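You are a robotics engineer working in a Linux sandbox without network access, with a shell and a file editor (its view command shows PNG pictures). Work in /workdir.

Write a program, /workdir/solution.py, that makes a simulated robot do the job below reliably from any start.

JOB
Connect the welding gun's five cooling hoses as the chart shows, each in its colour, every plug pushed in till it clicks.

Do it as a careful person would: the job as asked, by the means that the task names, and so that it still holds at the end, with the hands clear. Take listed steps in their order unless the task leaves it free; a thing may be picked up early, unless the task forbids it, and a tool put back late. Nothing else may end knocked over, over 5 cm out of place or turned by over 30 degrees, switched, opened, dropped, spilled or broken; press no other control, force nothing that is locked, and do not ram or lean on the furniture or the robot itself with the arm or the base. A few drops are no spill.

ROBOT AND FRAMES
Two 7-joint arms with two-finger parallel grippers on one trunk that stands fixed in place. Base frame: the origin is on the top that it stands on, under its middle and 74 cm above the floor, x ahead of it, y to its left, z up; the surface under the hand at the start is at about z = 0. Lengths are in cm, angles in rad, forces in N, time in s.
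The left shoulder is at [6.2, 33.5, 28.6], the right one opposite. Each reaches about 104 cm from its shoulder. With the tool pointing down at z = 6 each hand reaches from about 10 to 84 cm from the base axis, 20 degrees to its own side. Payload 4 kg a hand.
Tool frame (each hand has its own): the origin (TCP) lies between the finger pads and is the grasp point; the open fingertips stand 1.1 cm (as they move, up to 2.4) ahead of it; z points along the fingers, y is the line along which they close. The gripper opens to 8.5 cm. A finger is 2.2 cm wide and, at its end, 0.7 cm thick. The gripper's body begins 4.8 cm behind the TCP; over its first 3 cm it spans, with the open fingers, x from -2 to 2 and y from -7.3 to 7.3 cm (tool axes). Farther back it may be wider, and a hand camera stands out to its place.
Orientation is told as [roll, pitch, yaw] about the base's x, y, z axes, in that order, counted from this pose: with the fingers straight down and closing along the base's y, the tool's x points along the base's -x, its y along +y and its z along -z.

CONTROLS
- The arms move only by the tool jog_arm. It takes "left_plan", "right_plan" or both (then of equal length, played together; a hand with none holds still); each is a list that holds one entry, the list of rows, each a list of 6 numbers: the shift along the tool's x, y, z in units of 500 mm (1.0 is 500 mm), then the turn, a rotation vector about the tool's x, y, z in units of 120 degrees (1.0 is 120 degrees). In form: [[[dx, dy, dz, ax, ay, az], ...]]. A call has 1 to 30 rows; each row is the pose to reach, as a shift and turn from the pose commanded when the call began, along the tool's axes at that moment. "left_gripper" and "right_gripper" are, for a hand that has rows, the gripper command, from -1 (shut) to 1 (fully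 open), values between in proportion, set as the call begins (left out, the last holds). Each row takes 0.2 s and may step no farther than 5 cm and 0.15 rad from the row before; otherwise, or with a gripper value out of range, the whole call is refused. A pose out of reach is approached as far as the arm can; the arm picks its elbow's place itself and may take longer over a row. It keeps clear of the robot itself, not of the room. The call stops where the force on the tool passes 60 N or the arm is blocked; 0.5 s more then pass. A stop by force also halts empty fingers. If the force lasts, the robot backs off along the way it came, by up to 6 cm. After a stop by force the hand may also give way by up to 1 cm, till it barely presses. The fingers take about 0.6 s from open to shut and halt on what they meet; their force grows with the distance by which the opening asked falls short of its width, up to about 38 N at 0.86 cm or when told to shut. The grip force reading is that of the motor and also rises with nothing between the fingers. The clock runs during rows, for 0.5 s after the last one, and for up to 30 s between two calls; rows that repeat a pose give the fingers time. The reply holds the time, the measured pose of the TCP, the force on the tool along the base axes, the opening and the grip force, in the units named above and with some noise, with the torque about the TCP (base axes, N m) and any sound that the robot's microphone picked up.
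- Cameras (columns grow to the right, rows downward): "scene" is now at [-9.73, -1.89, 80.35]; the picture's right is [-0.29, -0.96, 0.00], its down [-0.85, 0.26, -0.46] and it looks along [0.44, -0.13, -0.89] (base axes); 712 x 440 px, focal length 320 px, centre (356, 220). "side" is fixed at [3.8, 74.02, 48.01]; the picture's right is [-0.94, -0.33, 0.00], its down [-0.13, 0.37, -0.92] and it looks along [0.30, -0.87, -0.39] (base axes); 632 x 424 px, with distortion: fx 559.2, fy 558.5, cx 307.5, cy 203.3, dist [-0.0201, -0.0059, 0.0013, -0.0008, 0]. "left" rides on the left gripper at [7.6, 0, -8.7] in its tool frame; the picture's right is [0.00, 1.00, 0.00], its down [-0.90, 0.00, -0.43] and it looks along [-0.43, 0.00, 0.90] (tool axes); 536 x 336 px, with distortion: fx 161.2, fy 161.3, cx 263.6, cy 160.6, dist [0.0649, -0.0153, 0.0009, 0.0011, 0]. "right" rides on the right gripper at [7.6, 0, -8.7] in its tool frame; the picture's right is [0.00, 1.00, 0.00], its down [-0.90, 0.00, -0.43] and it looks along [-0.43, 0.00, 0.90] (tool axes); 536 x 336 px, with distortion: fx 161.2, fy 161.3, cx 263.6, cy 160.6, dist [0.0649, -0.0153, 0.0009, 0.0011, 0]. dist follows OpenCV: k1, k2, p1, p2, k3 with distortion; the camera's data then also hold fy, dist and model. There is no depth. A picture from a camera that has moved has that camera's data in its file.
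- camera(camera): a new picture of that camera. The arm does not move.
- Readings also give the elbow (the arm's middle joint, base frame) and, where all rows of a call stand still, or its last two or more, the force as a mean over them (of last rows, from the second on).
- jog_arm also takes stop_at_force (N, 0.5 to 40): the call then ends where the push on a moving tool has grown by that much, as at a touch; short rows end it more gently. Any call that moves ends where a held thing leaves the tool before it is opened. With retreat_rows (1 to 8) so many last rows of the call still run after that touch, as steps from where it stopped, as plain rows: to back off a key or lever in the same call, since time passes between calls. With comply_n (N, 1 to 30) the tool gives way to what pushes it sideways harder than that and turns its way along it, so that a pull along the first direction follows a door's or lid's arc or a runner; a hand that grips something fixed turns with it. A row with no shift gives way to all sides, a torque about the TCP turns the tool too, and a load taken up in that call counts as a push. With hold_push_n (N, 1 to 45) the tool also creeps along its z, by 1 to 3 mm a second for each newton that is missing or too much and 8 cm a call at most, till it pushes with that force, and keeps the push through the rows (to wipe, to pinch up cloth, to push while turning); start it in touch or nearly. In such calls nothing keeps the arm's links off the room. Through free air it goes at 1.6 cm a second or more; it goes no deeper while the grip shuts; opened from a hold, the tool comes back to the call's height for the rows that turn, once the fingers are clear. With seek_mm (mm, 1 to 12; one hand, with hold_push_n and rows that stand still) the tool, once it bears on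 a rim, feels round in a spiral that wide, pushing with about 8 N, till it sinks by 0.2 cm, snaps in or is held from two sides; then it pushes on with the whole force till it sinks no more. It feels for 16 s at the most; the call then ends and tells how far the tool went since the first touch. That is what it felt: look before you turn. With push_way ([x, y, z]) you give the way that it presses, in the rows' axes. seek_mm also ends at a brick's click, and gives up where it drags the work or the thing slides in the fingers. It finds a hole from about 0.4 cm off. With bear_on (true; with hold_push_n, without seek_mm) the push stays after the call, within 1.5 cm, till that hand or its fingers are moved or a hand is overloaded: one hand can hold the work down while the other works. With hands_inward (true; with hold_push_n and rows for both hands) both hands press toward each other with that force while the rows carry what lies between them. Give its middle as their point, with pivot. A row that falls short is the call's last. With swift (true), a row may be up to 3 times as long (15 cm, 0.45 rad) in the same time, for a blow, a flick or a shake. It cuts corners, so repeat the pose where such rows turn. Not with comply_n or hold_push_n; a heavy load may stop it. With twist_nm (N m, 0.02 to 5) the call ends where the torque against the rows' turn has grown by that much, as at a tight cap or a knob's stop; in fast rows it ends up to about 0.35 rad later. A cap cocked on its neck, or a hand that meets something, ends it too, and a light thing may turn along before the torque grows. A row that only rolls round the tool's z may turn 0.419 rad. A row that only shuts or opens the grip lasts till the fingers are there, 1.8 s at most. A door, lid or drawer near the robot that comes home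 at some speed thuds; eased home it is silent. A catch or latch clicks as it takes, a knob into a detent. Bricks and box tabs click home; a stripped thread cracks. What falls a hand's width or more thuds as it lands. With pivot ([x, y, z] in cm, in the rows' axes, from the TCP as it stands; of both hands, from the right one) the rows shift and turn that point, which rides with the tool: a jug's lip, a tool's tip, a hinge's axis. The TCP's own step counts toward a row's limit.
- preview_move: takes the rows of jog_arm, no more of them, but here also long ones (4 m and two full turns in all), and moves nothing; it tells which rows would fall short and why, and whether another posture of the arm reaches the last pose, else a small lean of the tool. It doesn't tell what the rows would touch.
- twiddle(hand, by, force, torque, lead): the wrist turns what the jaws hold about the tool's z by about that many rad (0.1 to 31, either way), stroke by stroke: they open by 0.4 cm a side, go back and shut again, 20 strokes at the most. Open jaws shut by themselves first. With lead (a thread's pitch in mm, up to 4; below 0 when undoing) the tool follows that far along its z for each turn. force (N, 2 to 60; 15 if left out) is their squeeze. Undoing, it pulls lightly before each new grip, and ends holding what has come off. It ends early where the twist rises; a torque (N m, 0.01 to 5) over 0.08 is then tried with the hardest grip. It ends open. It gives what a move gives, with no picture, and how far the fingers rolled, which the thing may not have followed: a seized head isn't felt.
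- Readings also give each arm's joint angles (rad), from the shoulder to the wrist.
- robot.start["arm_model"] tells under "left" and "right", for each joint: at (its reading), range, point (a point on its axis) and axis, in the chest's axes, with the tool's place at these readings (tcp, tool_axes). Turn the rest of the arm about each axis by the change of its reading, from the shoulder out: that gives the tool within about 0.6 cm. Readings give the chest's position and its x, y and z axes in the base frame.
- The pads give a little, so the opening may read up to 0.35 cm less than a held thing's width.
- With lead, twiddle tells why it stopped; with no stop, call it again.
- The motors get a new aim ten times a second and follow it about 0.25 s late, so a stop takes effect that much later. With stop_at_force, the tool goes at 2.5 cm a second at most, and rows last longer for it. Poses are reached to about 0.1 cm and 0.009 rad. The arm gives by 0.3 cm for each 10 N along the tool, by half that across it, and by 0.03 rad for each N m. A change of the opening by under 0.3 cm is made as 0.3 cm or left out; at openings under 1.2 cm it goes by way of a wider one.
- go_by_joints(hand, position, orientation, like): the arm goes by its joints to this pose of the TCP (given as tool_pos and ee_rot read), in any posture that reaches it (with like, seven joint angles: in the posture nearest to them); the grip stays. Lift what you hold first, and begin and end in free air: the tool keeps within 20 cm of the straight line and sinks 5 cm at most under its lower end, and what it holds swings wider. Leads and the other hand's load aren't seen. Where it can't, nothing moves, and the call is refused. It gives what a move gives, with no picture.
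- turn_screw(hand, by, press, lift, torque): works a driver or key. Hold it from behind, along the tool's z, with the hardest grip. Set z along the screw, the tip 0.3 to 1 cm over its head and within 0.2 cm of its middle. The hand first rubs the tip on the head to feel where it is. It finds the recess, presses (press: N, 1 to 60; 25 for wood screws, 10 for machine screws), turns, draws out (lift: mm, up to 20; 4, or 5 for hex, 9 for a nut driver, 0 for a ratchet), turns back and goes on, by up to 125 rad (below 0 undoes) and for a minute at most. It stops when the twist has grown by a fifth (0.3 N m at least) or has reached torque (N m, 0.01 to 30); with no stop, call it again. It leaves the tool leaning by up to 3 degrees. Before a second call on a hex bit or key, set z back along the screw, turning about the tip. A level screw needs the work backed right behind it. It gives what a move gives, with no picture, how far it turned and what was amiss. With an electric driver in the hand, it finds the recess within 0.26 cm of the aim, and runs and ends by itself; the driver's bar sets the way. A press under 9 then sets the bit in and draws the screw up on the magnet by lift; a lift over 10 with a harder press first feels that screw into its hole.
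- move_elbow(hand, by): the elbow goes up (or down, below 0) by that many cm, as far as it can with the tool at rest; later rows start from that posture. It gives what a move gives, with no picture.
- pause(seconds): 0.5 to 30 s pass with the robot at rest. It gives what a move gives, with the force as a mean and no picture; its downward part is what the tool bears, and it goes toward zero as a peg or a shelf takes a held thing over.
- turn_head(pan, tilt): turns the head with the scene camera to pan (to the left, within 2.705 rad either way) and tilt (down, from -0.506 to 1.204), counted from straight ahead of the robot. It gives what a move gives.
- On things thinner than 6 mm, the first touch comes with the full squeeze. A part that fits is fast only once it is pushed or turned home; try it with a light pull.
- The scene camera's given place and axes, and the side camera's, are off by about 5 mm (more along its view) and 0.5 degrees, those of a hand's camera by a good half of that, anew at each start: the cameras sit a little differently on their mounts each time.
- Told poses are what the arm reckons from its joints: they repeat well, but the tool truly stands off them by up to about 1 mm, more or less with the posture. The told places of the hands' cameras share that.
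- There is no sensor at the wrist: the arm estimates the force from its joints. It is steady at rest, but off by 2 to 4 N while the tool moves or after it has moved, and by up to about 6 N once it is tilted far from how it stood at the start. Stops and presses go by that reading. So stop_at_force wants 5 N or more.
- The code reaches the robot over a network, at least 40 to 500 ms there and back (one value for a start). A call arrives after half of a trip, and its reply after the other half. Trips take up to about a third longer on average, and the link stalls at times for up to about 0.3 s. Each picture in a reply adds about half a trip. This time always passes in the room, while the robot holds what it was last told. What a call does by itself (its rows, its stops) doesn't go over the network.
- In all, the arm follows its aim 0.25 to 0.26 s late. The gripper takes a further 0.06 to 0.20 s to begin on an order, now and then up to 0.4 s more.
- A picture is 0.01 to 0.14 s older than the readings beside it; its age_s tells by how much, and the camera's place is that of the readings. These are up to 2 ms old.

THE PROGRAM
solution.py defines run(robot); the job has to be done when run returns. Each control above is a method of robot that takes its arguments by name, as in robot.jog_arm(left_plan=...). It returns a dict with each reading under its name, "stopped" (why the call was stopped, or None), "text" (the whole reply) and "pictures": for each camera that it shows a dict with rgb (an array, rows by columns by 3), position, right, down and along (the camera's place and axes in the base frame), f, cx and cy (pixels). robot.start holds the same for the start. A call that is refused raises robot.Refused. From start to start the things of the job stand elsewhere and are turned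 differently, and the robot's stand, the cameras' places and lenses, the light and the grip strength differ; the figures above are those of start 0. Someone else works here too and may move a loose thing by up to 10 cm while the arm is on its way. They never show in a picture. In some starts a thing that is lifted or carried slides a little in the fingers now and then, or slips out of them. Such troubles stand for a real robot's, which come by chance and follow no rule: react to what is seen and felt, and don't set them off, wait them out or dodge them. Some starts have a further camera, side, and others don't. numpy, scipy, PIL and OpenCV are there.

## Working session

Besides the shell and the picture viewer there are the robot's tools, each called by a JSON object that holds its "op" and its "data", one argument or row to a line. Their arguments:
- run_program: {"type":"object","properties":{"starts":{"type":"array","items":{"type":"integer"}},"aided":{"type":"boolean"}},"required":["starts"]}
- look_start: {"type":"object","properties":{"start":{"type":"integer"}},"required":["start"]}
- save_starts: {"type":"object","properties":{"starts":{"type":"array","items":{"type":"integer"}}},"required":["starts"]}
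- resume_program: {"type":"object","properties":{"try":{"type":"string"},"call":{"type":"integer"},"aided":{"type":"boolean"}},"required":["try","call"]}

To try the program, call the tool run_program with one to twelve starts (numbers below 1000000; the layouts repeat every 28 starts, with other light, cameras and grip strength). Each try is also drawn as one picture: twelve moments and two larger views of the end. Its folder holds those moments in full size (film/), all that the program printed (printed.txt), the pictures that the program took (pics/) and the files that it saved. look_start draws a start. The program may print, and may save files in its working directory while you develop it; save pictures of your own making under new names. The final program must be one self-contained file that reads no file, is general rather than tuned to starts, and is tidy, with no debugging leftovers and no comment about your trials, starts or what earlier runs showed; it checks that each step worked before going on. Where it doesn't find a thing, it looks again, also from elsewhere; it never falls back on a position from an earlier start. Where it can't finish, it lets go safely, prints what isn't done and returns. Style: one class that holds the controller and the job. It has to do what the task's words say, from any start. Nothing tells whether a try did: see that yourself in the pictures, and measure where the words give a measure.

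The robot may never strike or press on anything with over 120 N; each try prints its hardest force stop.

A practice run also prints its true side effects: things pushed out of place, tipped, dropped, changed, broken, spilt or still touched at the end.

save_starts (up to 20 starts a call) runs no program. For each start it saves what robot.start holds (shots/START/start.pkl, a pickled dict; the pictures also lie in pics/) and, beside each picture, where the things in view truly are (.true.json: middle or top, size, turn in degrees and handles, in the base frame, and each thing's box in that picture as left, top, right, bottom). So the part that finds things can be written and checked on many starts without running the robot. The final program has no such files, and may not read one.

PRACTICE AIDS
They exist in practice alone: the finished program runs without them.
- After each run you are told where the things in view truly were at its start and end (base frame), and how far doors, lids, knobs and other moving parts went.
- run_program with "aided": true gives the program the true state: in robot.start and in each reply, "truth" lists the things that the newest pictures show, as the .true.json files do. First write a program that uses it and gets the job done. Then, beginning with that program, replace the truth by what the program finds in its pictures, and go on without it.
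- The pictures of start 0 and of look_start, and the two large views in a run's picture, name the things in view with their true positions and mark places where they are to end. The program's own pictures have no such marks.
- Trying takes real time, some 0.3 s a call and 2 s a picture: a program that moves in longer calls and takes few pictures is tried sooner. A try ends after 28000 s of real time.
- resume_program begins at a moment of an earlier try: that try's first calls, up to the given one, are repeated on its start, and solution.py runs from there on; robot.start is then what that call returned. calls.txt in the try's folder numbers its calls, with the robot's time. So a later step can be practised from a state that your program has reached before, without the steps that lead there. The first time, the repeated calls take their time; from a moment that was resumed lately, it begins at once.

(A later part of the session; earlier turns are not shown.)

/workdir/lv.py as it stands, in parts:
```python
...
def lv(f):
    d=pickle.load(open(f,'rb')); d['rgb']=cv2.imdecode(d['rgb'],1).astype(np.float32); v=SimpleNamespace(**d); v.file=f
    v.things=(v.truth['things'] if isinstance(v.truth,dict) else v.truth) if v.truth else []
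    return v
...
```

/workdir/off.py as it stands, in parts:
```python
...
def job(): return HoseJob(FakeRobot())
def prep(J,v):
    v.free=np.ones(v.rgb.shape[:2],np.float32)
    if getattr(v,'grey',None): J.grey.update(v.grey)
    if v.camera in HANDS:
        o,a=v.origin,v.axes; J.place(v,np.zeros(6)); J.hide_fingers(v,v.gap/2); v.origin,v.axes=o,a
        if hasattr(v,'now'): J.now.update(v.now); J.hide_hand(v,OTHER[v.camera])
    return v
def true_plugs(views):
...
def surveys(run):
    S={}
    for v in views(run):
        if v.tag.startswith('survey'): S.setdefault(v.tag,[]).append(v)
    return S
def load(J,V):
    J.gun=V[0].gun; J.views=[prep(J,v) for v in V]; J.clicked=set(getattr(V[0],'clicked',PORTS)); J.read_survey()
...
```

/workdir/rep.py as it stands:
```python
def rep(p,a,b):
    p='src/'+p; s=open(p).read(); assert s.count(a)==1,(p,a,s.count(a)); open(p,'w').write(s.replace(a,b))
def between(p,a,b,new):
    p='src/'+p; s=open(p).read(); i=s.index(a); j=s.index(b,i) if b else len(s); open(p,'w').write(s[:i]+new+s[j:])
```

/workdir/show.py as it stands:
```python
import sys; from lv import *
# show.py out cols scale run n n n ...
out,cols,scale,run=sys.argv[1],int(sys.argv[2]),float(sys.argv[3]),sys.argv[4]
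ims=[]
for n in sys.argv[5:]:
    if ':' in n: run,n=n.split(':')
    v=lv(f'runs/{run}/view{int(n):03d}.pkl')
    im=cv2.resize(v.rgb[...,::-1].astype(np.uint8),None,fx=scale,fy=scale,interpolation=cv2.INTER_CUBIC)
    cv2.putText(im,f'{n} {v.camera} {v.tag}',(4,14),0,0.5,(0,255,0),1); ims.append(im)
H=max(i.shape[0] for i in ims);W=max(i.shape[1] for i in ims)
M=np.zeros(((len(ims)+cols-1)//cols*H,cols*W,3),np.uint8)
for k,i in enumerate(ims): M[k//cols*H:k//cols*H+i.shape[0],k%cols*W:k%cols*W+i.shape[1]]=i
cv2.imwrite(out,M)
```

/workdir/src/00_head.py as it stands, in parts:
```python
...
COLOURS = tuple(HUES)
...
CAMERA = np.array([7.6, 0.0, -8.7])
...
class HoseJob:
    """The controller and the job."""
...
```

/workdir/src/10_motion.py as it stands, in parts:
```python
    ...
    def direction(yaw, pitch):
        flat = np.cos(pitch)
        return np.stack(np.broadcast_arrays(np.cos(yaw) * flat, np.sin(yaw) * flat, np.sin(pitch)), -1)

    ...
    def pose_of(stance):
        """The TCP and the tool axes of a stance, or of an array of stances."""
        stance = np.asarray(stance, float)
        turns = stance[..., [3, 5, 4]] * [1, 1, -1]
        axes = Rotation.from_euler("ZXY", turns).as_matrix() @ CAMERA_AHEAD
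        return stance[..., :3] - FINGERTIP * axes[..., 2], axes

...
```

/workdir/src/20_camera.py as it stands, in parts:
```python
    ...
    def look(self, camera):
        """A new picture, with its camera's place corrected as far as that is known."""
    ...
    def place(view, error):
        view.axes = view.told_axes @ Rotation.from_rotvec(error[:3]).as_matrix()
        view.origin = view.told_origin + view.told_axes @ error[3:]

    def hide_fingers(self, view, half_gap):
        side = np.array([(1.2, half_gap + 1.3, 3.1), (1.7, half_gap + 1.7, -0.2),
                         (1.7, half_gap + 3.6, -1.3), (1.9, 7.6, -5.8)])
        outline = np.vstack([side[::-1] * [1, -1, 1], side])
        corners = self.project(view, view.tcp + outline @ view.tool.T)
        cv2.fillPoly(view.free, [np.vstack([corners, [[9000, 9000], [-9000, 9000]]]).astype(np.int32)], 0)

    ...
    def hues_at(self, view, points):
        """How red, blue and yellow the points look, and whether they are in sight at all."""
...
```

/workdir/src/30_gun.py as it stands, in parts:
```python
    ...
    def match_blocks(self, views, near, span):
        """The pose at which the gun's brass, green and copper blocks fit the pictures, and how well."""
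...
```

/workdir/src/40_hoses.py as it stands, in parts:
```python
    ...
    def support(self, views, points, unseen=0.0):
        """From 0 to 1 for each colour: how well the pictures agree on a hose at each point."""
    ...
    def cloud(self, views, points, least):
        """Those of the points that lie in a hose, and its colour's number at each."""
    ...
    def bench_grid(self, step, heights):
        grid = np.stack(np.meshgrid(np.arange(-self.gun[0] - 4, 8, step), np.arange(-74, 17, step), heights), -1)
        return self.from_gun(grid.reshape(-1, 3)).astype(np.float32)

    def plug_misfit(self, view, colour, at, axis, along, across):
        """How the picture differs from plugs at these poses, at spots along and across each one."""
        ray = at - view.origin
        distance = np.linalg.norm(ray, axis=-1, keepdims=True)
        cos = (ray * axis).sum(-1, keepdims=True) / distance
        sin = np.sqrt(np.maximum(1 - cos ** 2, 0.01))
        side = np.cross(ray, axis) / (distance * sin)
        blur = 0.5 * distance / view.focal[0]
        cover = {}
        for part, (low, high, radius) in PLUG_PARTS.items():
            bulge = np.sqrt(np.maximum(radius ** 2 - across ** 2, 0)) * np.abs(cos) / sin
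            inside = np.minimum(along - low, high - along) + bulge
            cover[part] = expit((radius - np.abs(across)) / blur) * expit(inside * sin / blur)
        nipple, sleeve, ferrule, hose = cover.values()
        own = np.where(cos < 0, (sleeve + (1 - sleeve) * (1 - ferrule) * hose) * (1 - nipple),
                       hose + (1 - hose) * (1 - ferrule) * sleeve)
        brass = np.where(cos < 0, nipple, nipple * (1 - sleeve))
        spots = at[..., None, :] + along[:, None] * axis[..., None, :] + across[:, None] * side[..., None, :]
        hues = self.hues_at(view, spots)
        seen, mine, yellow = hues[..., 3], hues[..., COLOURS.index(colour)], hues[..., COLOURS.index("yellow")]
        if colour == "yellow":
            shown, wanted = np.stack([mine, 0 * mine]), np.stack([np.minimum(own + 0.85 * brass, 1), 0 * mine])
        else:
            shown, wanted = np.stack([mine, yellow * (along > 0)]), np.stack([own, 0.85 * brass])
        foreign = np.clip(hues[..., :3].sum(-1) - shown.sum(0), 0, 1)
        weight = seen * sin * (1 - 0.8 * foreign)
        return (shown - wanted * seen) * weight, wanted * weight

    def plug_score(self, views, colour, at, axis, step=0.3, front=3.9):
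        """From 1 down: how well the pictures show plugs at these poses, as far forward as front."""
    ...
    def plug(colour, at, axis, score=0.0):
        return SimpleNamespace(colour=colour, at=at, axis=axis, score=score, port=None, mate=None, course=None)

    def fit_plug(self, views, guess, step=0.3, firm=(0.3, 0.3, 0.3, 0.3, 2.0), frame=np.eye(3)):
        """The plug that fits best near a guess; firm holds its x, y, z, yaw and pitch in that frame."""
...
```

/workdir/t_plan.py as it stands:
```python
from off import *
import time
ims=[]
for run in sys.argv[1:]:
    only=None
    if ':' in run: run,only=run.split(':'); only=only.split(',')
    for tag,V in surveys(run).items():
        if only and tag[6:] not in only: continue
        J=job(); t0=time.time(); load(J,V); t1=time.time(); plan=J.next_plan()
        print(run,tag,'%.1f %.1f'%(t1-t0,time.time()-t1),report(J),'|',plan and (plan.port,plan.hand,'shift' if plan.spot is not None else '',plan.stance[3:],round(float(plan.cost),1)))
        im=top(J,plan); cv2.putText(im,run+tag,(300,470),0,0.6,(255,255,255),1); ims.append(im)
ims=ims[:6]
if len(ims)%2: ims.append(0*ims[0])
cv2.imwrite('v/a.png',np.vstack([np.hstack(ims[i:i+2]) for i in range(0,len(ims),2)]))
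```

```bash
cd /workdir; python t_plan.py 011_start5:0,1,2,8,11,14
```

```text
011_start5 survey0 6.5 0.2 r0.96 r0.96 r0.96 r0.95 b0.93 b0.93 b0.95!lone y0.96 y0.95 !MISS b[ -0.4 -57.5   0.8] | ('F', 'right', '', array([1.59, 0.19, 0.  ]), 1.2)
011_start5 survey1 6.3 0.1 r0.96 r0.96 r0.95 r0.94 b0.95 b0.57!4.6[ -0.8 -53.    1.2] b0.89!lone F y0.88 !MISS b[-20.2 -47.1   0.8] | ('G', 'left', '', array([-1.64,  0.38, -0.16]), 8.4)
011_start5 survey2 6.3 0.1 r0.96 r0.96 r0.95 r0.94 b0.88 b0.55!11.8[-21.1 -35.5   1.2] b0.95!lone F y0.88 !MISS b[ -0.4 -57.5   0.8] | ('G', 'left', '', array([-1.62,  0.37, -0.16]), 8.3)
011_start5 survey8 6.4 0.1 r0.96 r0.96 r0.96 r0.94 b0.96!lone b0.89!lone F y0.89 !MISS b[-20.3 -47.2   0.8] !MISS b[ -0.4 -57.5   0.8] | ('G', 'left', '', array([-1.61,  0.25, -0.16]), 7.8)
011_start5 survey11 6.5 0.4 r0.97 r0.96 r0.95 r0.95 b0.94 b0.87 b0.95!lone F y0.89 !MISS b[ -0.4 -57.5   0.8] | ('G', 'right', 'shift', array([ 0.9, -0.6,  0. ]), 15.6)
011_start5 survey14 6.7 0.4 r0.96 r0.96 r0.95 r0.95 b0.95 b0.95 b0.92 b0.58!6.7[ -2.9 -17.3   2. ] F y0.90 !MISS b[ -0.4 -57.5   0.8] | ('G', 'left', 'shift', array([0.89, 0.  , 0.  ]), 9.8)
```

View /workdir/v/a.png

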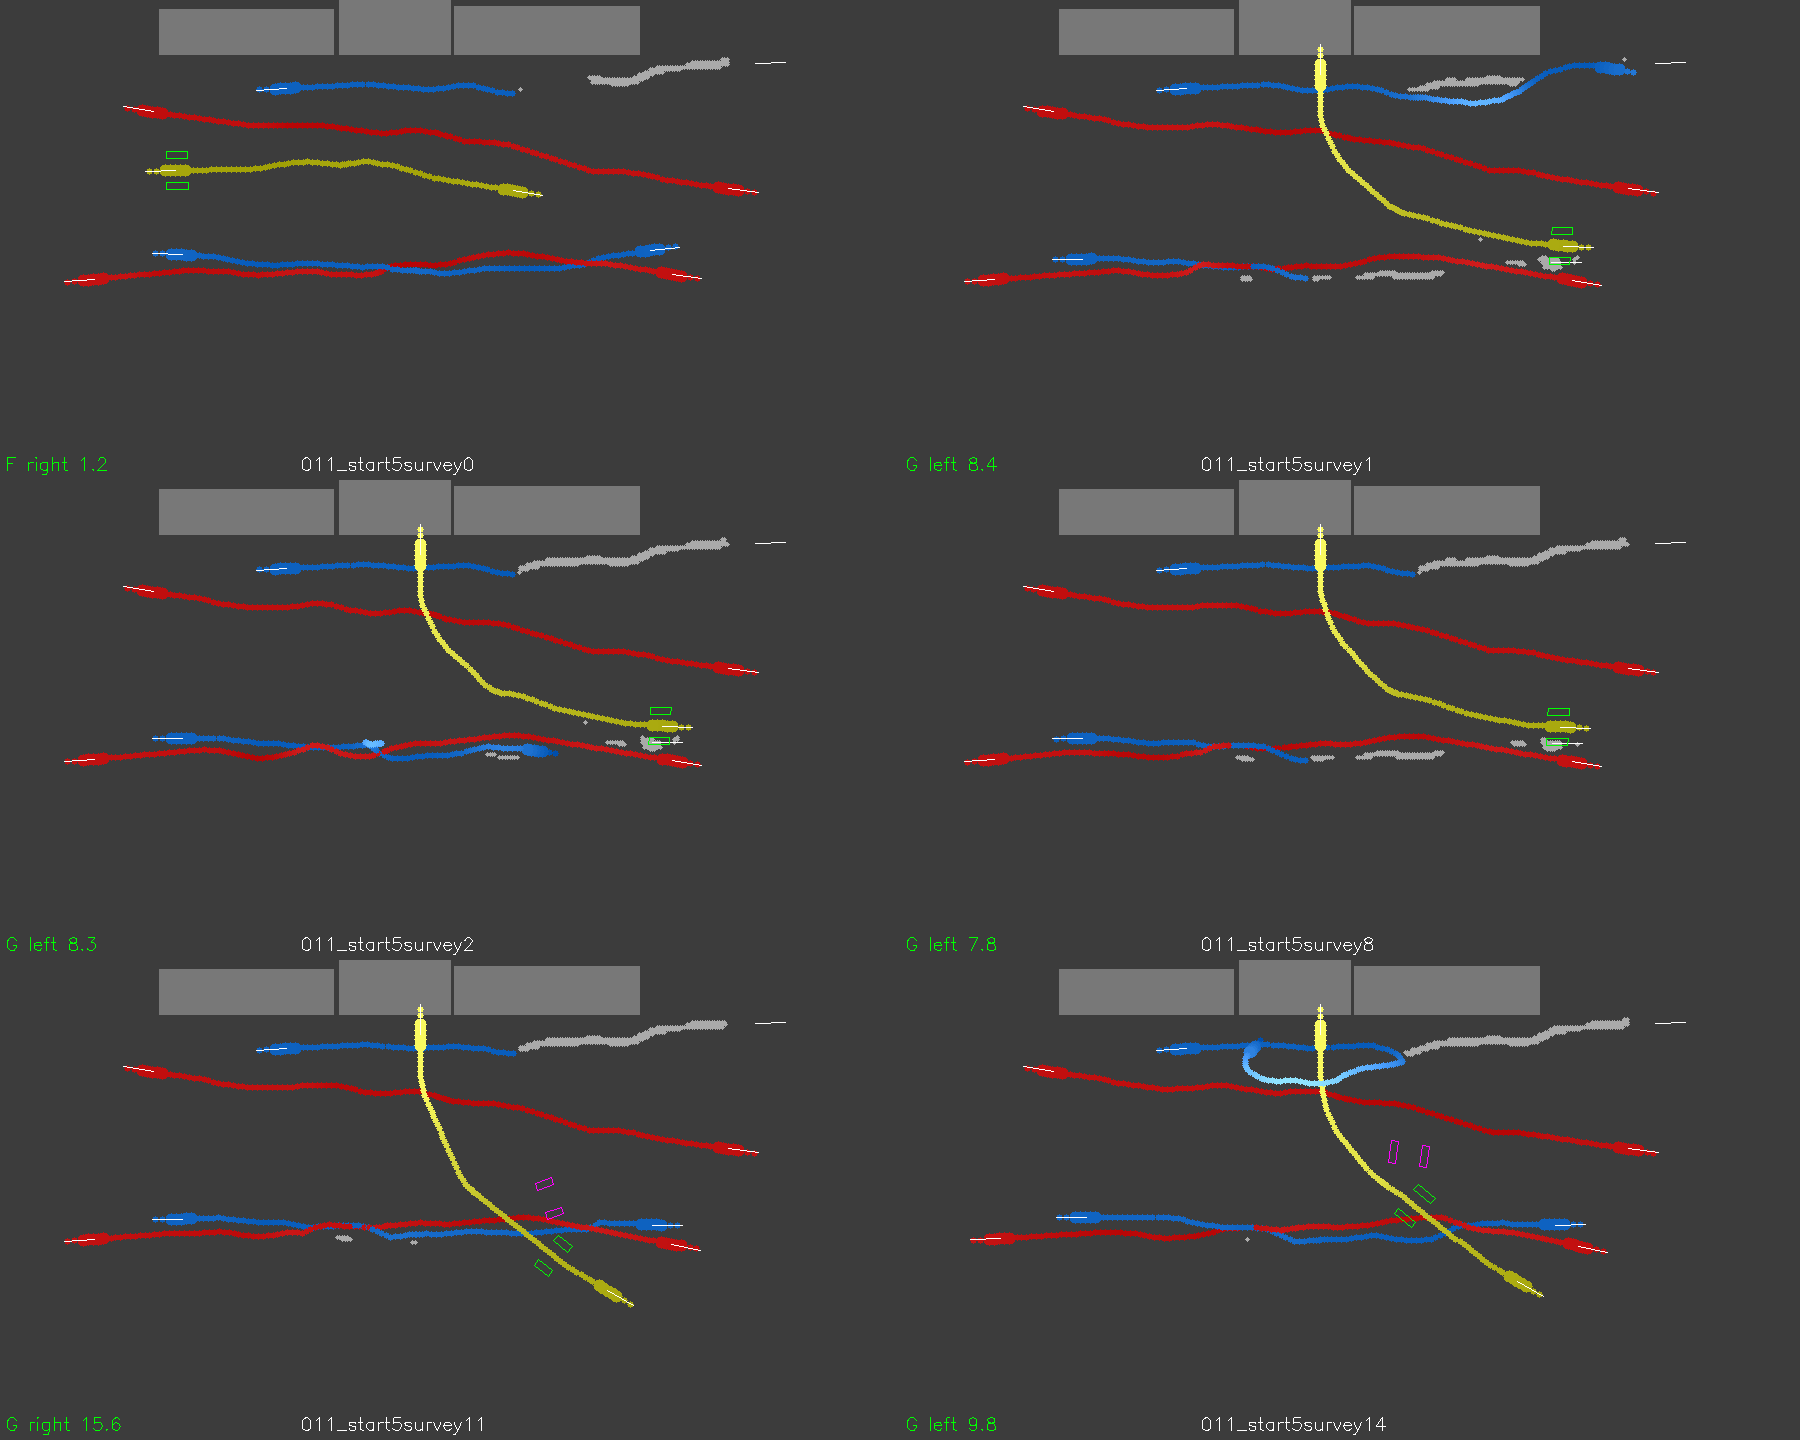

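```bash
cd /workdir; python show.py v/b.png 3 1.0 011_start5 35 36 37 38 39 40 41 42 34
```

```text
(no output)
```

View /workdir/v/b.png

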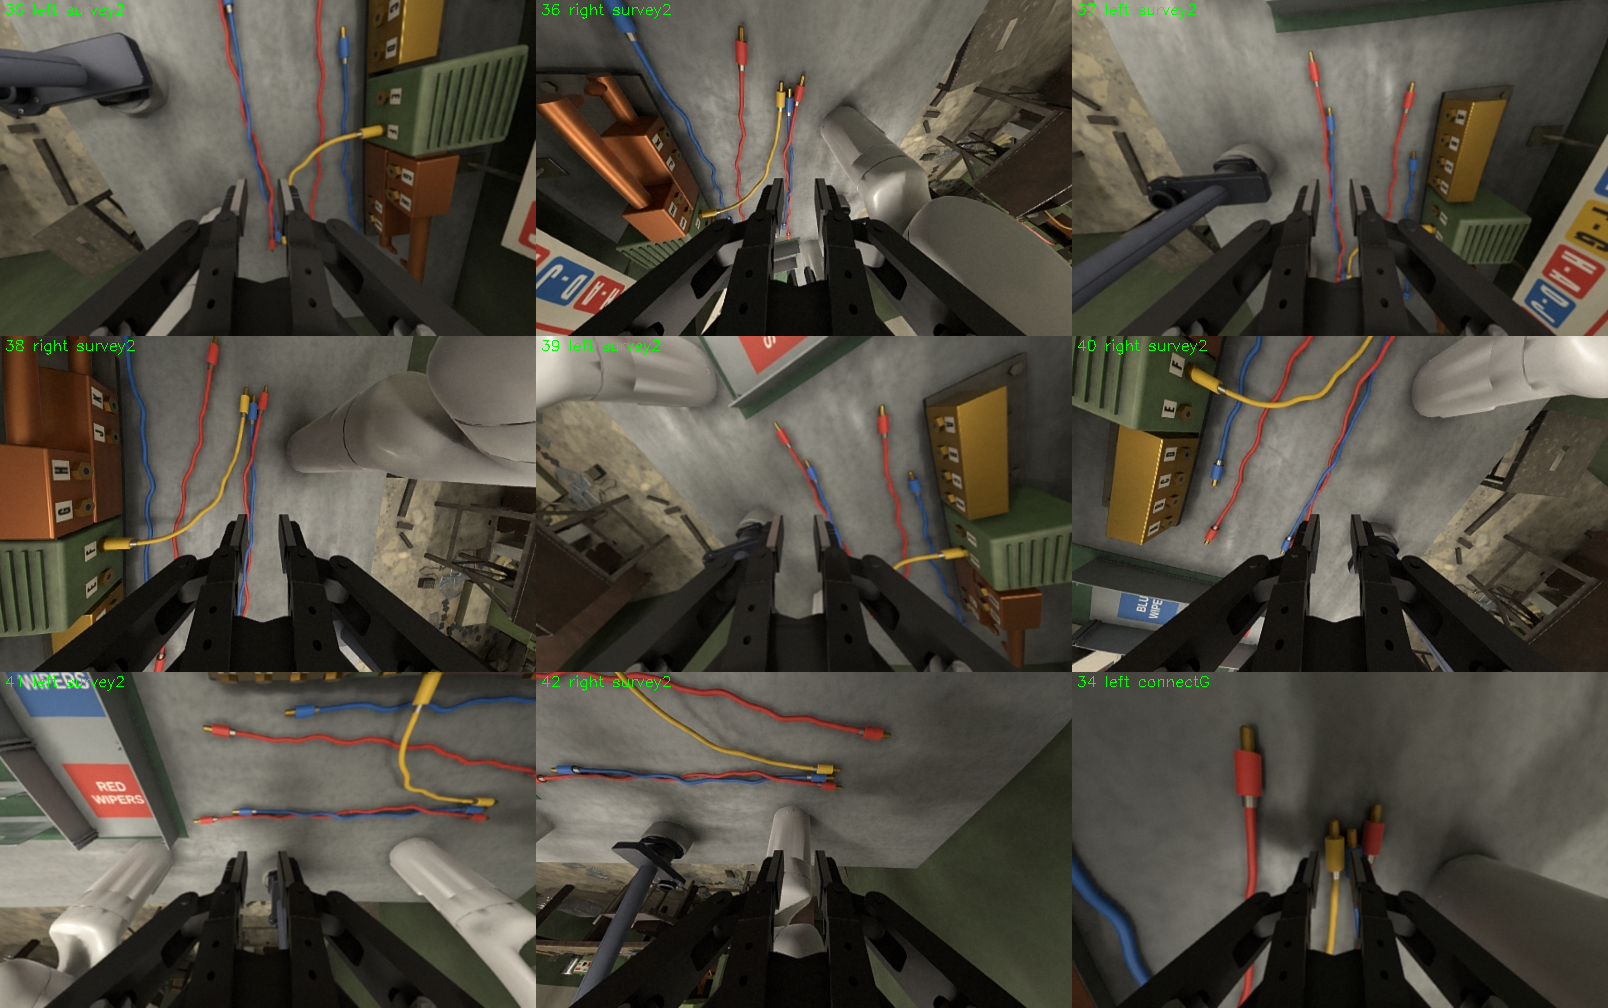

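```bash
cd /workdir; L=runs/011_start5/log.txt; grep -n 'GLIDE FAILED' $L | cut -c1-60 | head -20; echo; grep -B4 -m2 'GLIDE FAILED' $L | cut -c1-330; echo; grep -B5 'GLIDE FAILED {.left.: \[28.9' $L | cut -c1-330; echo; grep -B3 -m1 "GLIDE FAILED {'left': \[19.46" $L | cut -c1-330; echo;  grep -B3 -A3 -m1 'GLIDE FAILED' runs/011_start3/log.txt | cut -c1-330
```

```text
29:GLIDE FAILED {'left': [19.58, -13.92, 21.2, 1.37, 0.1, 0.
31:GLIDE FAILED {'left': [19.58, -13.92, 21.2, 1.37, 0.1, 0.
106:GLIDE FAILED {'left': [19.87, -39.55, 0.6, -1.63, 0.23, 
374:GLIDE FAILED {'right': [14.59, -30.48, 0.72, 0.88, -0.6,
434:GLIDE FAILED {'left': [19.46, 6.93, 21.9, 1.5, 0.02, 0.0
537:GLIDE FAILED {'left': [19.46, 6.93, 21.9, 1.5, 0.02, 0.0
780:GLIDE FAILED {'left': [28.9, -35.11, 12.0, 0.0, 0.45, -0
791:GLIDE FAILED {'left': [19.58, -13.92, 21.2, 1.37, 0.1, 0
869:GLIDE FAILED {'right': [35.18, -5.78, 1.98, -0.89, 0.6, 
887:GLIDE FAILED {'right': [33.86, -3.99, 4.14, -1.03, 0.3, 
971:GLIDE FAILED {'right': [35.07, -5.73, 1.97, -0.89, 0.6, 
992:GLIDE FAILED {'right': [35.05, -5.71, 1.93, -0.89, 0.6, 
1013:GLIDE FAILED {'right': [35.08, -5.68, 1.88, -0.88, 0.6,
1060:GLIDE FAILED {'right': [35.2, -5.82, 1.95, -0.89, 0.6, 
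1165:GLIDE FAILED {'right': [35.07, -5.76, 1.96, -0.89, 0.6,

  57.2 l n=18 st [17.14, 12.8, 14.38, 0.9, 0.25, 0.0] F [-0.5, -0.6, 0.7] gap 2.44 q [1.9, 0.2, 0.7, 2.3, 0.1, 0.9, -2.2] 
  57.2 r n=18 st [20.29, -19.02, 13.99, 1.6, -0.08, 0.09] F [-0.3, -0.9, -0.1] gap 2.44 q [0.5, 0.1, -0.3, 2.3, 0.0, 0.8, 0.8] 
  63.1 l n=17 st [19.65, -10.99, 20.31, 1.39, 0.1, 0.0] F [0.2, 13.4, -2.5] gap 2.44 q [1.7, 0.6, 0.7, 1.5, -0.3, 1.3, -2.4]  left hand out of reach, approached as far as the arm can: row 8 (row 8: the arm would meet the other arm; short by 2.6 cm and 0.017 rad)
  63.1 r n=17 st [20.47, -22.69, 15.36, 1.1, -0.13, 0.14] F [-1.2, -11.5, 0.8] gap 2.44 q [0.4, 0.1, -0.2, 2.3, -0.0, 1.0, 0.6]  left hand out of reach, approached as far as the arm can: row 8 (row 8: the arm would meet the other arm; short by 2.6 cm and 0.017 rad)
GLIDE FAILED {'left': [19.58, -13.92, 21.2, 1.37, 0.1, 0.0], 'right': [21.92, -40.83, 22.71, -1.5, -0.29, -0.25]}
  64.0 l n=1 st [19.64, -11.74, 20.51, 1.4, 0.08, -0.0] F [1.0, 20.2, -3.4] gap 2.44 q [1.7, 0.6, 0.7, 1.5, -0.3, 1.3, -2.4]  left hand out of reach, approached as far as the arm can: row 1 (row 1: the arm would meet the other arm; short by 2.0 cm and 0.017 rad)
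GLIDE FAILED {'left': [19.58, -13.92, 21.2, 1.37, 0.1, 0.0]}

  1508.8 l n=4 st [27.27, -42.83, 2.28, -1.42, 0.42, 0.0] F [-1.5, 2.4, 2.4] gap 2.44 q [1.3, 1.1, 0.2, 1.0, -0.3, 0.7, 0.3] 
  1510.3 l n=3 st [27.39, -43.5, 0.53, -1.42, 0.42, 0.0] F [-1.4, 1.6, 2.0] gap 2.44 q [1.3, 1.1, 0.2, 0.9, -0.3, 0.7, 0.3] {'stop_at_force': 8}
  1511.6 l n=2 st [27.36, -43.6, 0.69, -1.42, 0.42, 0.0] F [-1.4, 0.2, 3.6] gap 1.56 q [1.3, 1.1, 0.2, 0.9, -0.3, 0.7, 0.3] 
  1512.8 l n=2 st [27.4, -43.53, 3.01, -1.42, 0.42, 0.0] F [-0.9, -0.1, -0.9] gap 1.56 q [1.3, 1.1, 0.2, 0.9, -0.3, 0.7, 0.3] 
  1520.9 l n=19 st [28.64, -36.52, 12.02, -0.17, 0.44, -0.09] F [-1.8, 0.5, 1.4] gap 1.56 q [1.2, 1.1, -0.8, 0.9, 1.1, 1.3, -1.7]  left hand out of reach, approached as far as the arm can: row 17 (row 17: the arm would meet the other arm; short by 0.4 cm and 0.052 rad)
GLIDE FAILED {'left': [28.9, -35.11, 12.0, 0.0, 0.45, -0.1]}

  859.5 r n=10 st [21.92, -40.87, 22.73, -1.49, -0.29, -0.26] F [1.3, -1.9, -1.4] gap 2.4 q [0.6, 0.5, 1.7, 2.1, -0.3, 1.5, -0.3] 
  863.1 l n=10 st [19.52, -5.91, 21.59, 1.42, 0.06, 0.0] F [-0.8, -0.8, 0.9] gap 2.36 q [2.0, 0.5, 1.0, 1.7, -0.4, 1.3, -2.2]  left hand out of reach, approached as far as the arm can: row 3 (row 3: the arm would meet the other arm; short by 2.5 cm and 0.017 rad)
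  863.1 r n=10 st [20.97, -33.44, 22.08, -1.5, -0.19, -0.4] F [1.0, -1.1, -1.1] gap 2.4 q [0.8, 0.1, 1.1, 2.1, -0.1, 1.4, -1.2]  left hand out of reach, approached as far as the arm can: row 3 (row 3: the arm would meet the other arm; short by 2.5 cm and 0.017 rad)
GLIDE FAILED {'left': [19.46, 6.93, 21.9, 1.5, 0.02, 0.01], 'right': [19.59, -23.05, 21.2, -1.5, 0.3, -0.22]}

  283.8 l n=10 st [35.55, 30.03, 21.94, 0.0, -0.03, -0.0] F [2.4, 1.5, -0.5] gap 2.39 q [-0.3, 0.1, -0.4, 2.0, 0.0, 1.1, -0.1] 
  287.6 l n=19 st [23.13, -3.42, 20.97, 1.48, 0.11, 0.0] F [1.4, 2.5, 0.4] gap 2.39 q [1.3, 0.4, 0.1, 1.7, 0.0, 1.2, -2.6]  left hand out of reach, approached as far as the arm can: row 14 (row 14: the arm would meet the other arm; short by 0.5 cm and 0.017 rad)
  287.6 r n=19 st [34.18, -26.61, 21.95, -1.25, 0.01, -0.04] F [1.0, 2.4, -0.4] gap 2.43 q [1.5, 0.6, 1.8, 2.0, -0.5, 1.3, -0.7]  left hand out of reach, approached as far as the arm can: row 14 (row 14: the arm would meet the other arm; short by 0.5 cm and 0.017 rad)
GLIDE FAILED {'left': [23.05, -3.93, 21.2, 1.5, 0.1, 0.0], 'right': [31.87, -30.85, 22.71, -1.5, -0.11, -0.13]}
  288.7 l n=1 st [23.12, -3.46, 21.01, 1.48, 0.1, 0.0] F [1.4, 2.2, 0.7] gap 2.39 q [1.3, 0.4, 0.1, 1.7, 0.0, 1.2, -2.6]  left hand out of reach, approached as far as the arm can: row 1 (row 1: the arm would meet the other arm; short by 0.5 cm and 0.017 rad)
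  290.2 r n=3 st [31.85, -30.82, 22.67, -1.5, -0.11, -0.13] F [1.3, 0.8, 1.0] gap 2.43 q [1.2, 0.5, 1.8, 2.0, -0.5, 1.4, -0.8] 
  294.9 l n=7 st [20.94, 16.87, 21.92, 1.5, 0.16, 0.17] F [2.0, 0.3, 0.5] gap 2.39 q [1.0, 0.1, 0.2, 2.0, -0.0, 1.3, -2.3] 
```

```bash
cd /workdir; awk '/grip view 52/,/push D True/' runs/011_start0/log.txt | cut -c1-150 | sed 's/ q \[.*\]//' ; awk '/grip view 88/,/push E True/' runs/011_start0/log.txt | cut -c1-150| sed 's/ q \[.*\]//'
```

```text
grip view 52 prior [0.33 2.04] 0.305 seen [0.38 2.07] 0.243 true [0.32 2.1 ] 0.262 
  254.4 l n=5 st [43.08, 0.55, 4.09, -0.0, 0.24, 0.0] F [-1.8, -1.1, 0.7] gap 1.6 
  255.4 l n=2 st [44.6, 0.64, 4.08, -0.0, 0.24, 0.0] F [-2.8, -1.3, 0.2] gap 1.6 
  256.4 l n=1 st [44.6, 0.64, 4.06, 0.01, 0.24, 0.0] F [-1.4, -1.7, 0.6] gap 1.6 
  258.2 l n=6 st [45.23, 0.65, 4.02, 0.01, 0.22, 0.01] F [-15.7, -0.6, 3.5] gap 1.6 
  260.1 l n=6 st [44.59, 0.6, 4.06, 0.01, 0.24, 0.0] F [1.1, -1.6, -0.5] gap 1.6 
push D False False
  260.9 l n=1 st [44.65, 0.7, 3.98, -0.0, 0.25, 0.0] F [-1.2, -1.7, 0.0] gap 1.6 
  261.7 l n=1 st [44.64, 0.59, 3.85, -0.0, 0.25, 0.0] F [0.2, -1.1, 1.5] gap 1.6 
  263.6 l n=6 st [45.28, 0.51, 3.72, -0.01, 0.23, 0.0] F [-16.2, 0.2, 3.8] gap 1.6 
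  265.4 l n=6 st [44.6, 0.56, 3.82, -0.0, 0.25, 0.0] F [1.1, -1.1, -0.7] gap 1.6 
push D False False
  266.4 l n=1 st [44.69, 0.55, 4.25, -0.0, 0.24, -0.0] F [-1.8, -0.9, -2.2] gap 1.6 
  267.2 l n=1 st [44.66, 0.72, 4.26, 0.0, 0.25, 0.0] F [-0.5, -3.0, 1.9] gap 1.6 
  269.0 l n=6 st [45.28, 0.64, 4.29, 0.0, 0.23, 0.01] F [-15.3, 0.4, 4.7] gap 1.6 
  270.8 l n=6 st [44.61, 0.75, 4.19, 0.01, 0.25, 0.0] F [-0.6, -1.1, 0.7] gap 1.6 
push D False False
  271.6 l n=1 st [44.64, 0.74, 4.08, -0.0, 0.24, -0.0] F [-1.4, -1.5, 0.2] gap 1.6 
  272.4 l n=1 st [44.64, 0.73, 4.15, -0.0, 0.25, 0.0] F [-0.4, -2.5, -1.5] gap 1.6 
  274.2 l n=6 st [45.25, 0.78, 4.1, -0.0, 0.23, 0.01] F [-16.4, -1.7, 4.7] gap 1.6 
  276.1 l n=6 st [44.65, 0.76, 4.11, -0.0, 0.25, 0.0] F [0.4, -2.7, 0.0] gap 1.6 
push D False False
  277.1 l n=1 st [44.61, 0.44, 4.11, -0.0, 0.25, 0.0] F [0.4, 0.0, -0.8] gap 1.6 
  277.9 l n=1 st [44.6, 0.46, 4.11, -0.0, 0.24, 0.0] F [0.4, -0.1, -0.8] gap 1.6 
  279.7 l n=6 st [45.77, 0.56, 4.03, 0.0, 0.23, 0.0] F [-8.6, 1.1, 2.6] gap 1.6 
  281.1 l n=4 st [46.34, 0.58, 4.02, -0.0, 0.23, 0.0] F [-15.5, 0.0, 3.5] gap 1.6 
  282.2 l n=2 st [46.39, 0.59, 4.03, -0.0, 0.24, 0.01] F [-20.9, 0.6, 3.6] gap 1.6 
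  283.2 l n=2 st [46.48, 0.57, 4.03, -0.0, 0.23, 0.0] F [-23.8, 0.6, 1.1] gap 1.6 
  284.2 l n=2 st [46.9, 0.57, 4.06, -0.0, 0.24, 0.0] F [-24.7, 0.8, 1.0] gap 1.6  heard: snap
  285.4 l n=3 st [46.9, 0.58, 4.1, 0.0, 0.24, 0.0] F [-11.1, -1.5, -3.7] gap 1.6 
  286.5 l n=2 st [46.9, 0.56, 4.12, -0.0, 0.23, 0.0] F [-3.0, -0.9, -6.6] gap 1.6 
push D True True
grip view 88 prior [0.27 2.25] 0.454 seen [0.36 2.28] 0.426 true [0.3  2.31] 0.450 
  465.5 r n=4 st [43.05, -5.4, 5.71, 0.0, 0.42, 0.0] F [0.7, 0.9, -0.2] gap 1.56 
  466.7 r n=3 st [44.63, -5.55, 5.82, -0.01, 0.43, -0.0] F [0.7, 2.2, -1.1] gap 1.56 
  467.5 r n=1 st [44.64, -5.44, 5.67, 0.0, 0.43, 0.01] F [0.1, 2.0, -0.6] gap 1.56 
  469.4 r n=6 st [45.28, -5.44, 5.58, 0.01, 0.42, 0.0] F [-17.5, 0.7, 2.9] gap 1.56 
  471.2 r n=6 st [44.64, -5.47, 5.73, 0.01, 0.43, 0.0] F [-1.6, 2.5, -0.2] gap 1.56 
push E False False
  472.0 r n=1 st [44.68, -5.49, 5.58, 0.01, 0.43, 0.0] F [-1.9, 2.7, -0.3] gap 1.56 
  472.8 r n=1 st [44.59, -5.45, 5.48, -0.0, 0.43, -0.0] F [-0.8, 2.2, -0.4] gap 1.56 
  474.6 r n=6 st [45.25, -5.45, 5.43, 0.0, 0.41, -0.01] F [-15.5, -0.3, 2.5] gap 1.56 
  476.4 r n=6 st [44.61, -5.46, 5.44, -0.0, 0.42, -0.0] F [-1.6, 1.7, -0.1] gap 1.56 
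push E False False
  477.2 r n=1 st [44.62, -5.48, 5.98, -0.0, 0.43, 0.0] F [-1.1, 1.7, -0.2] gap 1.56 
  478.1 r n=1 st [44.73, -5.51, 5.95, 0.01, 0.43, 0.0] F [-1.7, 2.7, 0.1] gap 1.56 
  479.9 r n=6 st [45.82, -5.45, 5.82, 0.01, 0.42, 0.0] F [-7.5, 1.5, 1.7] gap 1.56 
  481.4 r n=4 st [46.42, -5.45, 5.81, 0.01, 0.42, 0.0] F [-17.5, 1.4, 3.1] gap 1.56 
  482.4 r n=2 st [46.88, -5.44, 5.84, 0.01, 0.42, 0.0] F [-13.8, 2.8, -1.4] gap 1.56  heard: snap
  483.4 r n=2 st [46.88, -5.46, 5.83, 0.01, 0.42, -0.0] F [-6.3, 3.4, -2.2] gap 1.56 
  484.2 r n=1 st [46.87, -5.46, 5.84, 0.01, 0.42, -0.0] F [-4.0, 3.1, -1.2] gap 1.56 
push E True True
```

```bash
cd /workdir; cat lv.py; ls shots; cat > t_cov.py <<'EOF'
from off import *
V0=lv('runs/011_start5/view035.pkl')
def fake(J,hand,st):
    tcp,ax=J.pose_of(st); import copy; v=copy.copy(V0); v.camera=hand
    v.told_origin=tcp+ax@CAMERA; v.told_axes=ax@np.array([[0,1,0],[-.9,0,-.43],[-.43,0,.9]]).T; v.told_axes/=np.linalg.norm(v.told_axes,axis=0)
    v.free=np.ones(v.rgb.shape[:2],np.float32); J.place(v,np.zeros(6)); v.tcp,v.tool=tcp,ax; J.hide_fingers(v,1.2); return v
if __name__=='__main__':
    import json
    P=[]
    for s in range(14):
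        T=[]
        for f in glob.glob(f'shots/{s}/pics/*.true.json'):
            d=json.load(open(f)); T+=d['things'] if isinstance(d,dict) else d
        c=[t for t in T if 'caddy' in t['name']]
        pl=np.array([t['centre'] for t in T if 'plug' in t['name']])
        if c:
            g=np.array(c[0]['centre'][:2])+[7,-25.5]
            print(s,g,'x',pl[:,0].min(),(pl[:,0].max()-g[0]).round(1),'y',(pl[:,1].min()-g[1]).round(1),(pl[:,1].max()-g[1]).round(1))
EOF
python t_cov.py
```

```text
import pickle, glob, cv2, numpy as np
from types import SimpleNamespace
def lv(f):
    d=pickle.load(open(f,'rb')); d['rgb']=cv2.imdecode(d['rgb'],1).astype(np.float32); v=SimpleNamespace(**d); v.file=f
    v.things=(v.truth['things'] if isinstance(v.truth,dict) else v.truth) if v.truth else []
    return v
def views(run): return [lv(f) for f in sorted(glob.glob(f'runs/{run}/view*.pkl'))]
def save(v,f,scale=1,flip=True):
    im=v.rgb[...,::-1].astype(np.uint8)
    if flip and v.camera in('left','right'): pass
    cv2.imwrite(f,cv2.resize(im,None,fx=scale,fy=scale,interpolation=cv2.INTER_CUBIC))
0
1
10
11
12
13
2
3
4
5
6
7
8
9
7 [43.5 -1.5] x 3.8 -2.9 y -53.6 9.0
```

```bash
cd /workdir; cat > t_rng.py <<'EOF'
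from off import *
import json
for s in range(14):
    T=[]
    for f in glob.glob(f'shots/{s}/pics/*.true.json'):
        d=json.load(open(f)); T+=d['things'] if isinstance(d,dict) else d
    st=pickle.load(open(f'shots/{s}/start.pkl','rb'))
    class R:
        start=st
        def camera(self,camera): return st
    J=HoseJob(R()); g,sc=J.match_blocks([J.look('scene')],(50,10,0),(24,42,0.3))
    pl=np.array([t['centre'] for t in T if 'plug' in t['name']])
    print(s,g.round(1),round(sc,2),'xbase min',pl[:,0].min(),'xgun max',(pl[:,0].max()-g[0]).round(1),'y',(pl[:,1].min()-g[1]).round(1),(pl[:,1].max()-g[1]).round(1), len({tuple(p) for p in pl}))
EOF
python t_rng.py
```

```text
0 [50.  13.8  0. ] 0.95 xbase min 14.7 xgun max -4.8 y -51.8 9.4 10
1 [48.   8.8 -0. ] 0.93 xbase min 22.9 xgun max -1.6 y -60.2 3.8 10
2 [44.2  2.8 -0. ] 0.93 xbase min 16.3 xgun max -3.4 y -54.0 4.0 10
3 [49.  19.2 -0. ] 0.94 xbase min 20.7 xgun max -5.7 y -58.6 9.0 10
4 [49.5  8.2  0. ] 0.96 xbase min 18.8 xgun max -2.2 y -51.8 9.4 10
5 [38.5  9.5 -0. ] 0.95 xbase min 16.5 xgun max -0.3 y -58.9 8.0 10
6 [50.2 18.  -0. ] 0.95 xbase min 20.0 xgun max -6.8 y -50.4 8.7 10
7 [42.8 -0.8 -0. ] 0.94 xbase min 3.8 xgun max -2.1 y -54.4 8.2 10
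8 [48.5 -6.5 -0. ] 0.92 xbase min 22.2 xgun max -0.2 y -56.2 10.0 10
9 [48.2 13.8  0. ] 0.93 xbase min 19.7 xgun max -6.0 y -62.4 8.0 10
10 [37.8  9.2  0. ] 0.92 xbase min 10.8 xgun max -1.0 y -54.2 9.1 10
11 [44.   8.8 -0. ] 0.93 xbase min 14.4 xgun max -2.1 y -61.2 7.4 10
12 [38.  14.2  0. ] 0.93 xbase min 12.8 xgun max -1.4 y -61.8 6.9 10
13 [50.2 14.5 -0. ] 0.97 xbase min 10.9 xgun max -3.6 y -59.6 1.9 10
```

```bash
cd /workdir; cat > t_seed.py <<'EOF'
from off import *
def own(J,pts,n):
    tot,seen=0,0
    for v in J.views:
        h=J.hues_at(v,pts); tot=tot+h[...,n]; seen=seen+h[...,3]
    return tot/np.maximum(seen,2)
for run in sys.argv[1:]:
    run,only=run.split(':'); only=only.split(',')
    for tag,V in surveys(run).items():
        if tag[6:] not in only: continue
        J=job(); J.gun=V[0].gun; J.views=[prep(J,v) for v in V]
        P,C=J.cloud(J.views,J.bench_grid(0.4,np.arange(0.8,11.5,0.4)),0.6); T=true_plugs(J.views)
        out={}
        for n,col in enumerate(COLOURS):
            pts=P[C==n]; ring=J.direction(np.arange(8)*np.pi/4,0)
            for mode in range(4):
                f=(lambda q:J.support(J.views,q)[...,n]) if mode==0 else (lambda q:own(J,q,n))
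                g=(lambda q:J.support(J.views,q)[...,n]) if mode in(0,2) else f
                inner=g(pts[:,None]+0.55*ring); outer=f(pts[:,None]+1.5*ring)
                th=inner.mean(1)+np.minimum(inner,np.roll(inner,4,1)).min(1)-(np.median(outer,1) if mode<3 else outer.mean(1))+g(pts)-0.03*pts[:,2]
                seeds=np.zeros((0,3))
                for p in pts[np.argsort(-th)[:3000]]:
                    if len(seeds)<300 and (np.abs(seeds-p).max(1)>0.7).all(): seeds=np.vstack([seeds,p])
                for t in T:
                    if t.colour==col and t.at[2]<3:
                        d=np.flatnonzero(np.linalg.norm(seeds-t.at,axis=1)<0.9); out.setdefault(mode,[]).append(int(d[0]) if len(d) else -1)
        print(run,tag,*out.values())
EOF
python t_seed.py 011_start5:1,8,11,22,23,27 011_start6:1,7,10 011_start3:10
```

```text
011_start5 survey1 [4, 5, 1, 0, 3, 6, 0, -1, 1] [6, 2, 1, 0, 6, 2, 0, -1, 0] [6, 2, 1, 0, 6, 2, 0, -1, 0] [4, 3, 1, 0, 3, 2, 0, -1, 0]
011_start5 survey8 [4, 5, 1, 0, 2, 6, 0, -1, 0] [5, 0, 3, 1, 3, 2, 0, -1, 0] [5, 0, 3, 1, 3, 2, 0, -1, 0] [4, 2, 1, 0, 3, 2, 0, -1, 3]
011_start5 survey11 [4, 7, 1, 0, 5, 1, 0, -1, 1] [6, 0, 3, 1, 4, 0, 1, -1, 1] [6, 0, 3, 1, 5, 0, 1, -1, 1] [1, 2, 4, 0, 4, 0, 1, -1, 0]
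011_start5 survey22 [7, 5, 2, 0, 3, 1, 0, -1] [7, 3, 4, 0, 3, 0, 1, -1] [7, 3, 4, 0, 3, 0, 1, -1] [5, 3, 1, 0, 2, 0, 1, -1]
011_start5 survey23 [10, 5, 0, 1, 2, 1, -1] [4, 5, 1, 0, 0, 2, -1] [4, 5, 1, 0, 0, 2, -1] [6, 3, 0, 1, 1, 0, -1]
011_start5 survey27 [0, 2, 1, -1] [2, 1, 2, -1] [2, 1, 2, -1] [0, 1, 0, -1]
011_start6 survey1 [4, 2, 0, 3, 0, 6, 1, 2, 0] [6, 5, 0, 1, 0, 4, 1, 2, 1] [6, 5, 0, 1, 0, 4, 1, 2, 1] [2, 3, 0, 1, 1, 4, 0, 2, 0]
011_start6 survey7 [4, 5, 0, 5] [5, 6, 0, 4] [5, 6, 0, 4] [1, 3, 0, 4]
011_start6 survey10 [0, 3, 6] [0, 3, 6] [0, 3, 6] [0, 3, 4]
011_start3 survey10 [3, 5, 2] [1, 9, 1] [1, 9, 1] [0, 6, 1]
```

```bash
cd /workdir; cat > t_sc.py <<'EOF'
from off import *
for run in sys.argv[1:]:
    run,only=run.split(':'); only=only.split(',')
    for tag,V in surveys(run).items():
        if tag[6:] not in only: continue
        J=job(); J.gun=V[0].gun; J.views=[prep(J,v) for v in V]; T=true_plugs(J.views)
        out=[]
        for t in T:
            if t.at[2]<3:
                f=J.fit_plug(J.views,J.plug(t.colour,t.at,t.axis))
                out.append('%s %.2f/%.2f/%.2f(%.1f)'%(t.colour[0],J.plug_score(J.views,t.colour,t.at,t.axis,0.6),J.plug_score(J.views,t.colour,t.at,t.axis),f.score,np.linalg.norm(f.at-t.at)))
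        print(run,tag,*out)
EOF
python t_sc.py 011_start5:1,8 011_start6:1,7,10 011_start3:10
python - <<'EOF'
from rep import *
rep('40_hoses.py','yellow * (along > 0)]','yellow * (along > 1) * (np.abs(across) < 0.75)]')
EOF
python t_sc.py 011_start5:1,8 011_start6:1,7,10 011_start3:10
```

```text
011_start5 survey1 b 0.87/0.88/0.89(0.1) b 0.57/0.61/0.63(0.2) b 0.96/0.94/0.95(0.1) b 0.98/0.97/0.98(1.1) y 0.89/0.88/0.88(0.2) r 0.94/0.93/0.95(0.2) r 0.94/0.92/0.94(0.2) r 0.97/0.94/0.96(0.1) r 0.97/0.95/0.96(0.1)
011_start5 survey8 b 0.90/0.89/0.89(0.1) b 0.58/0.62/0.66(0.2) b 0.96/0.94/0.96(0.1) b 0.98/0.96/0.97(0.6) y 0.91/0.89/0.89(0.1) r 0.96/0.94/0.96(0.2) r 0.94/0.92/0.94(0.2) r 0.97/0.94/0.96(0.1) r 0.97/0.96/0.96(0.1)
011_start6 survey1 b 0.95/0.94/0.94(0.0) b 0.78/0.81/0.83(0.1) b 0.94/0.93/0.94(0.1) b 0.97/0.96/0.96(0.0) y 0.96/0.91/0.93(0.1) r 0.95/0.94/0.95(0.1) r 0.95/0.92/0.95(0.2) r 0.97/0.95/0.96(0.1) r 0.93/0.90/0.92(0.2)
011_start6 survey7 b 0.94/0.94/0.94(0.0) b 0.79/0.81/0.83(0.2) r 0.95/0.94/0.95(0.0) r 0.94/0.91/0.94(0.2)
011_start6 survey10 b 0.75/0.79/0.81(0.1) r 0.97/0.95/0.97(0.2) r 0.94/0.93/0.94(0.1)
011_start3 survey10 b 0.72/0.78/0.91(0.2) r 0.90/0.89/0.90(0.1) r 0.96/0.94/0.94(0.1)
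011_start5 survey1 b 0.87/0.88/0.89(0.1) b 0.82/0.86/0.86(0.0) b 0.96/0.94/0.95(0.1) b 0.98/0.97/0.98(1.1) y 0.89/0.88/0.88(0.2) r 0.94/0.93/0.95(0.2) r 0.94/0.92/0.94(0.2) r 0.97/0.94/0.96(0.1) r 0.97/0.95/0.96(0.1)
011_start5 survey8 b 0.90/0.89/0.89(0.1) b 0.82/0.86/0.87(0.1) b 0.96/0.94/0.96(0.1) b 0.98/0.96/0.98(0.6) y 0.91/0.89/0.89(0.1) r 0.96/0.94/0.96(0.2) r 0.94/0.92/0.94(0.2) r 0.97/0.94/0.96(0.1) r 0.97/0.96/0.96(0.1)
011_start6 survey1 b 0.95/0.94/0.94(0.0) b 0.78/0.81/0.83(0.1) b 0.94/0.93/0.94(0.1) b 0.97/0.96/0.96(0.0) y 0.96/0.91/0.93(0.1) r 0.95/0.94/0.95(0.1) r 0.95/0.92/0.95(0.2) r 0.97/0.95/0.96(0.1) r 0.94/0.91/0.93(0.2)
011_start6 survey7 b 0.94/0.94/0.94(0.0) b 0.79/0.81/0.83(0.2) r 0.95/0.94/0.95(0.0) r 0.94/0.91/0.94(0.2)
011_start6 survey10 b 0.75/0.79/0.81(0.1) r 0.97/0.95/0.97(0.2) r 0.94/0.93/0.94(0.1)
011_start3 survey10 b 0.72/0.78/0.91(0.2) r 0.91/0.89/0.90(0.1) r 0.96/0.94/0.94(0.1)
```

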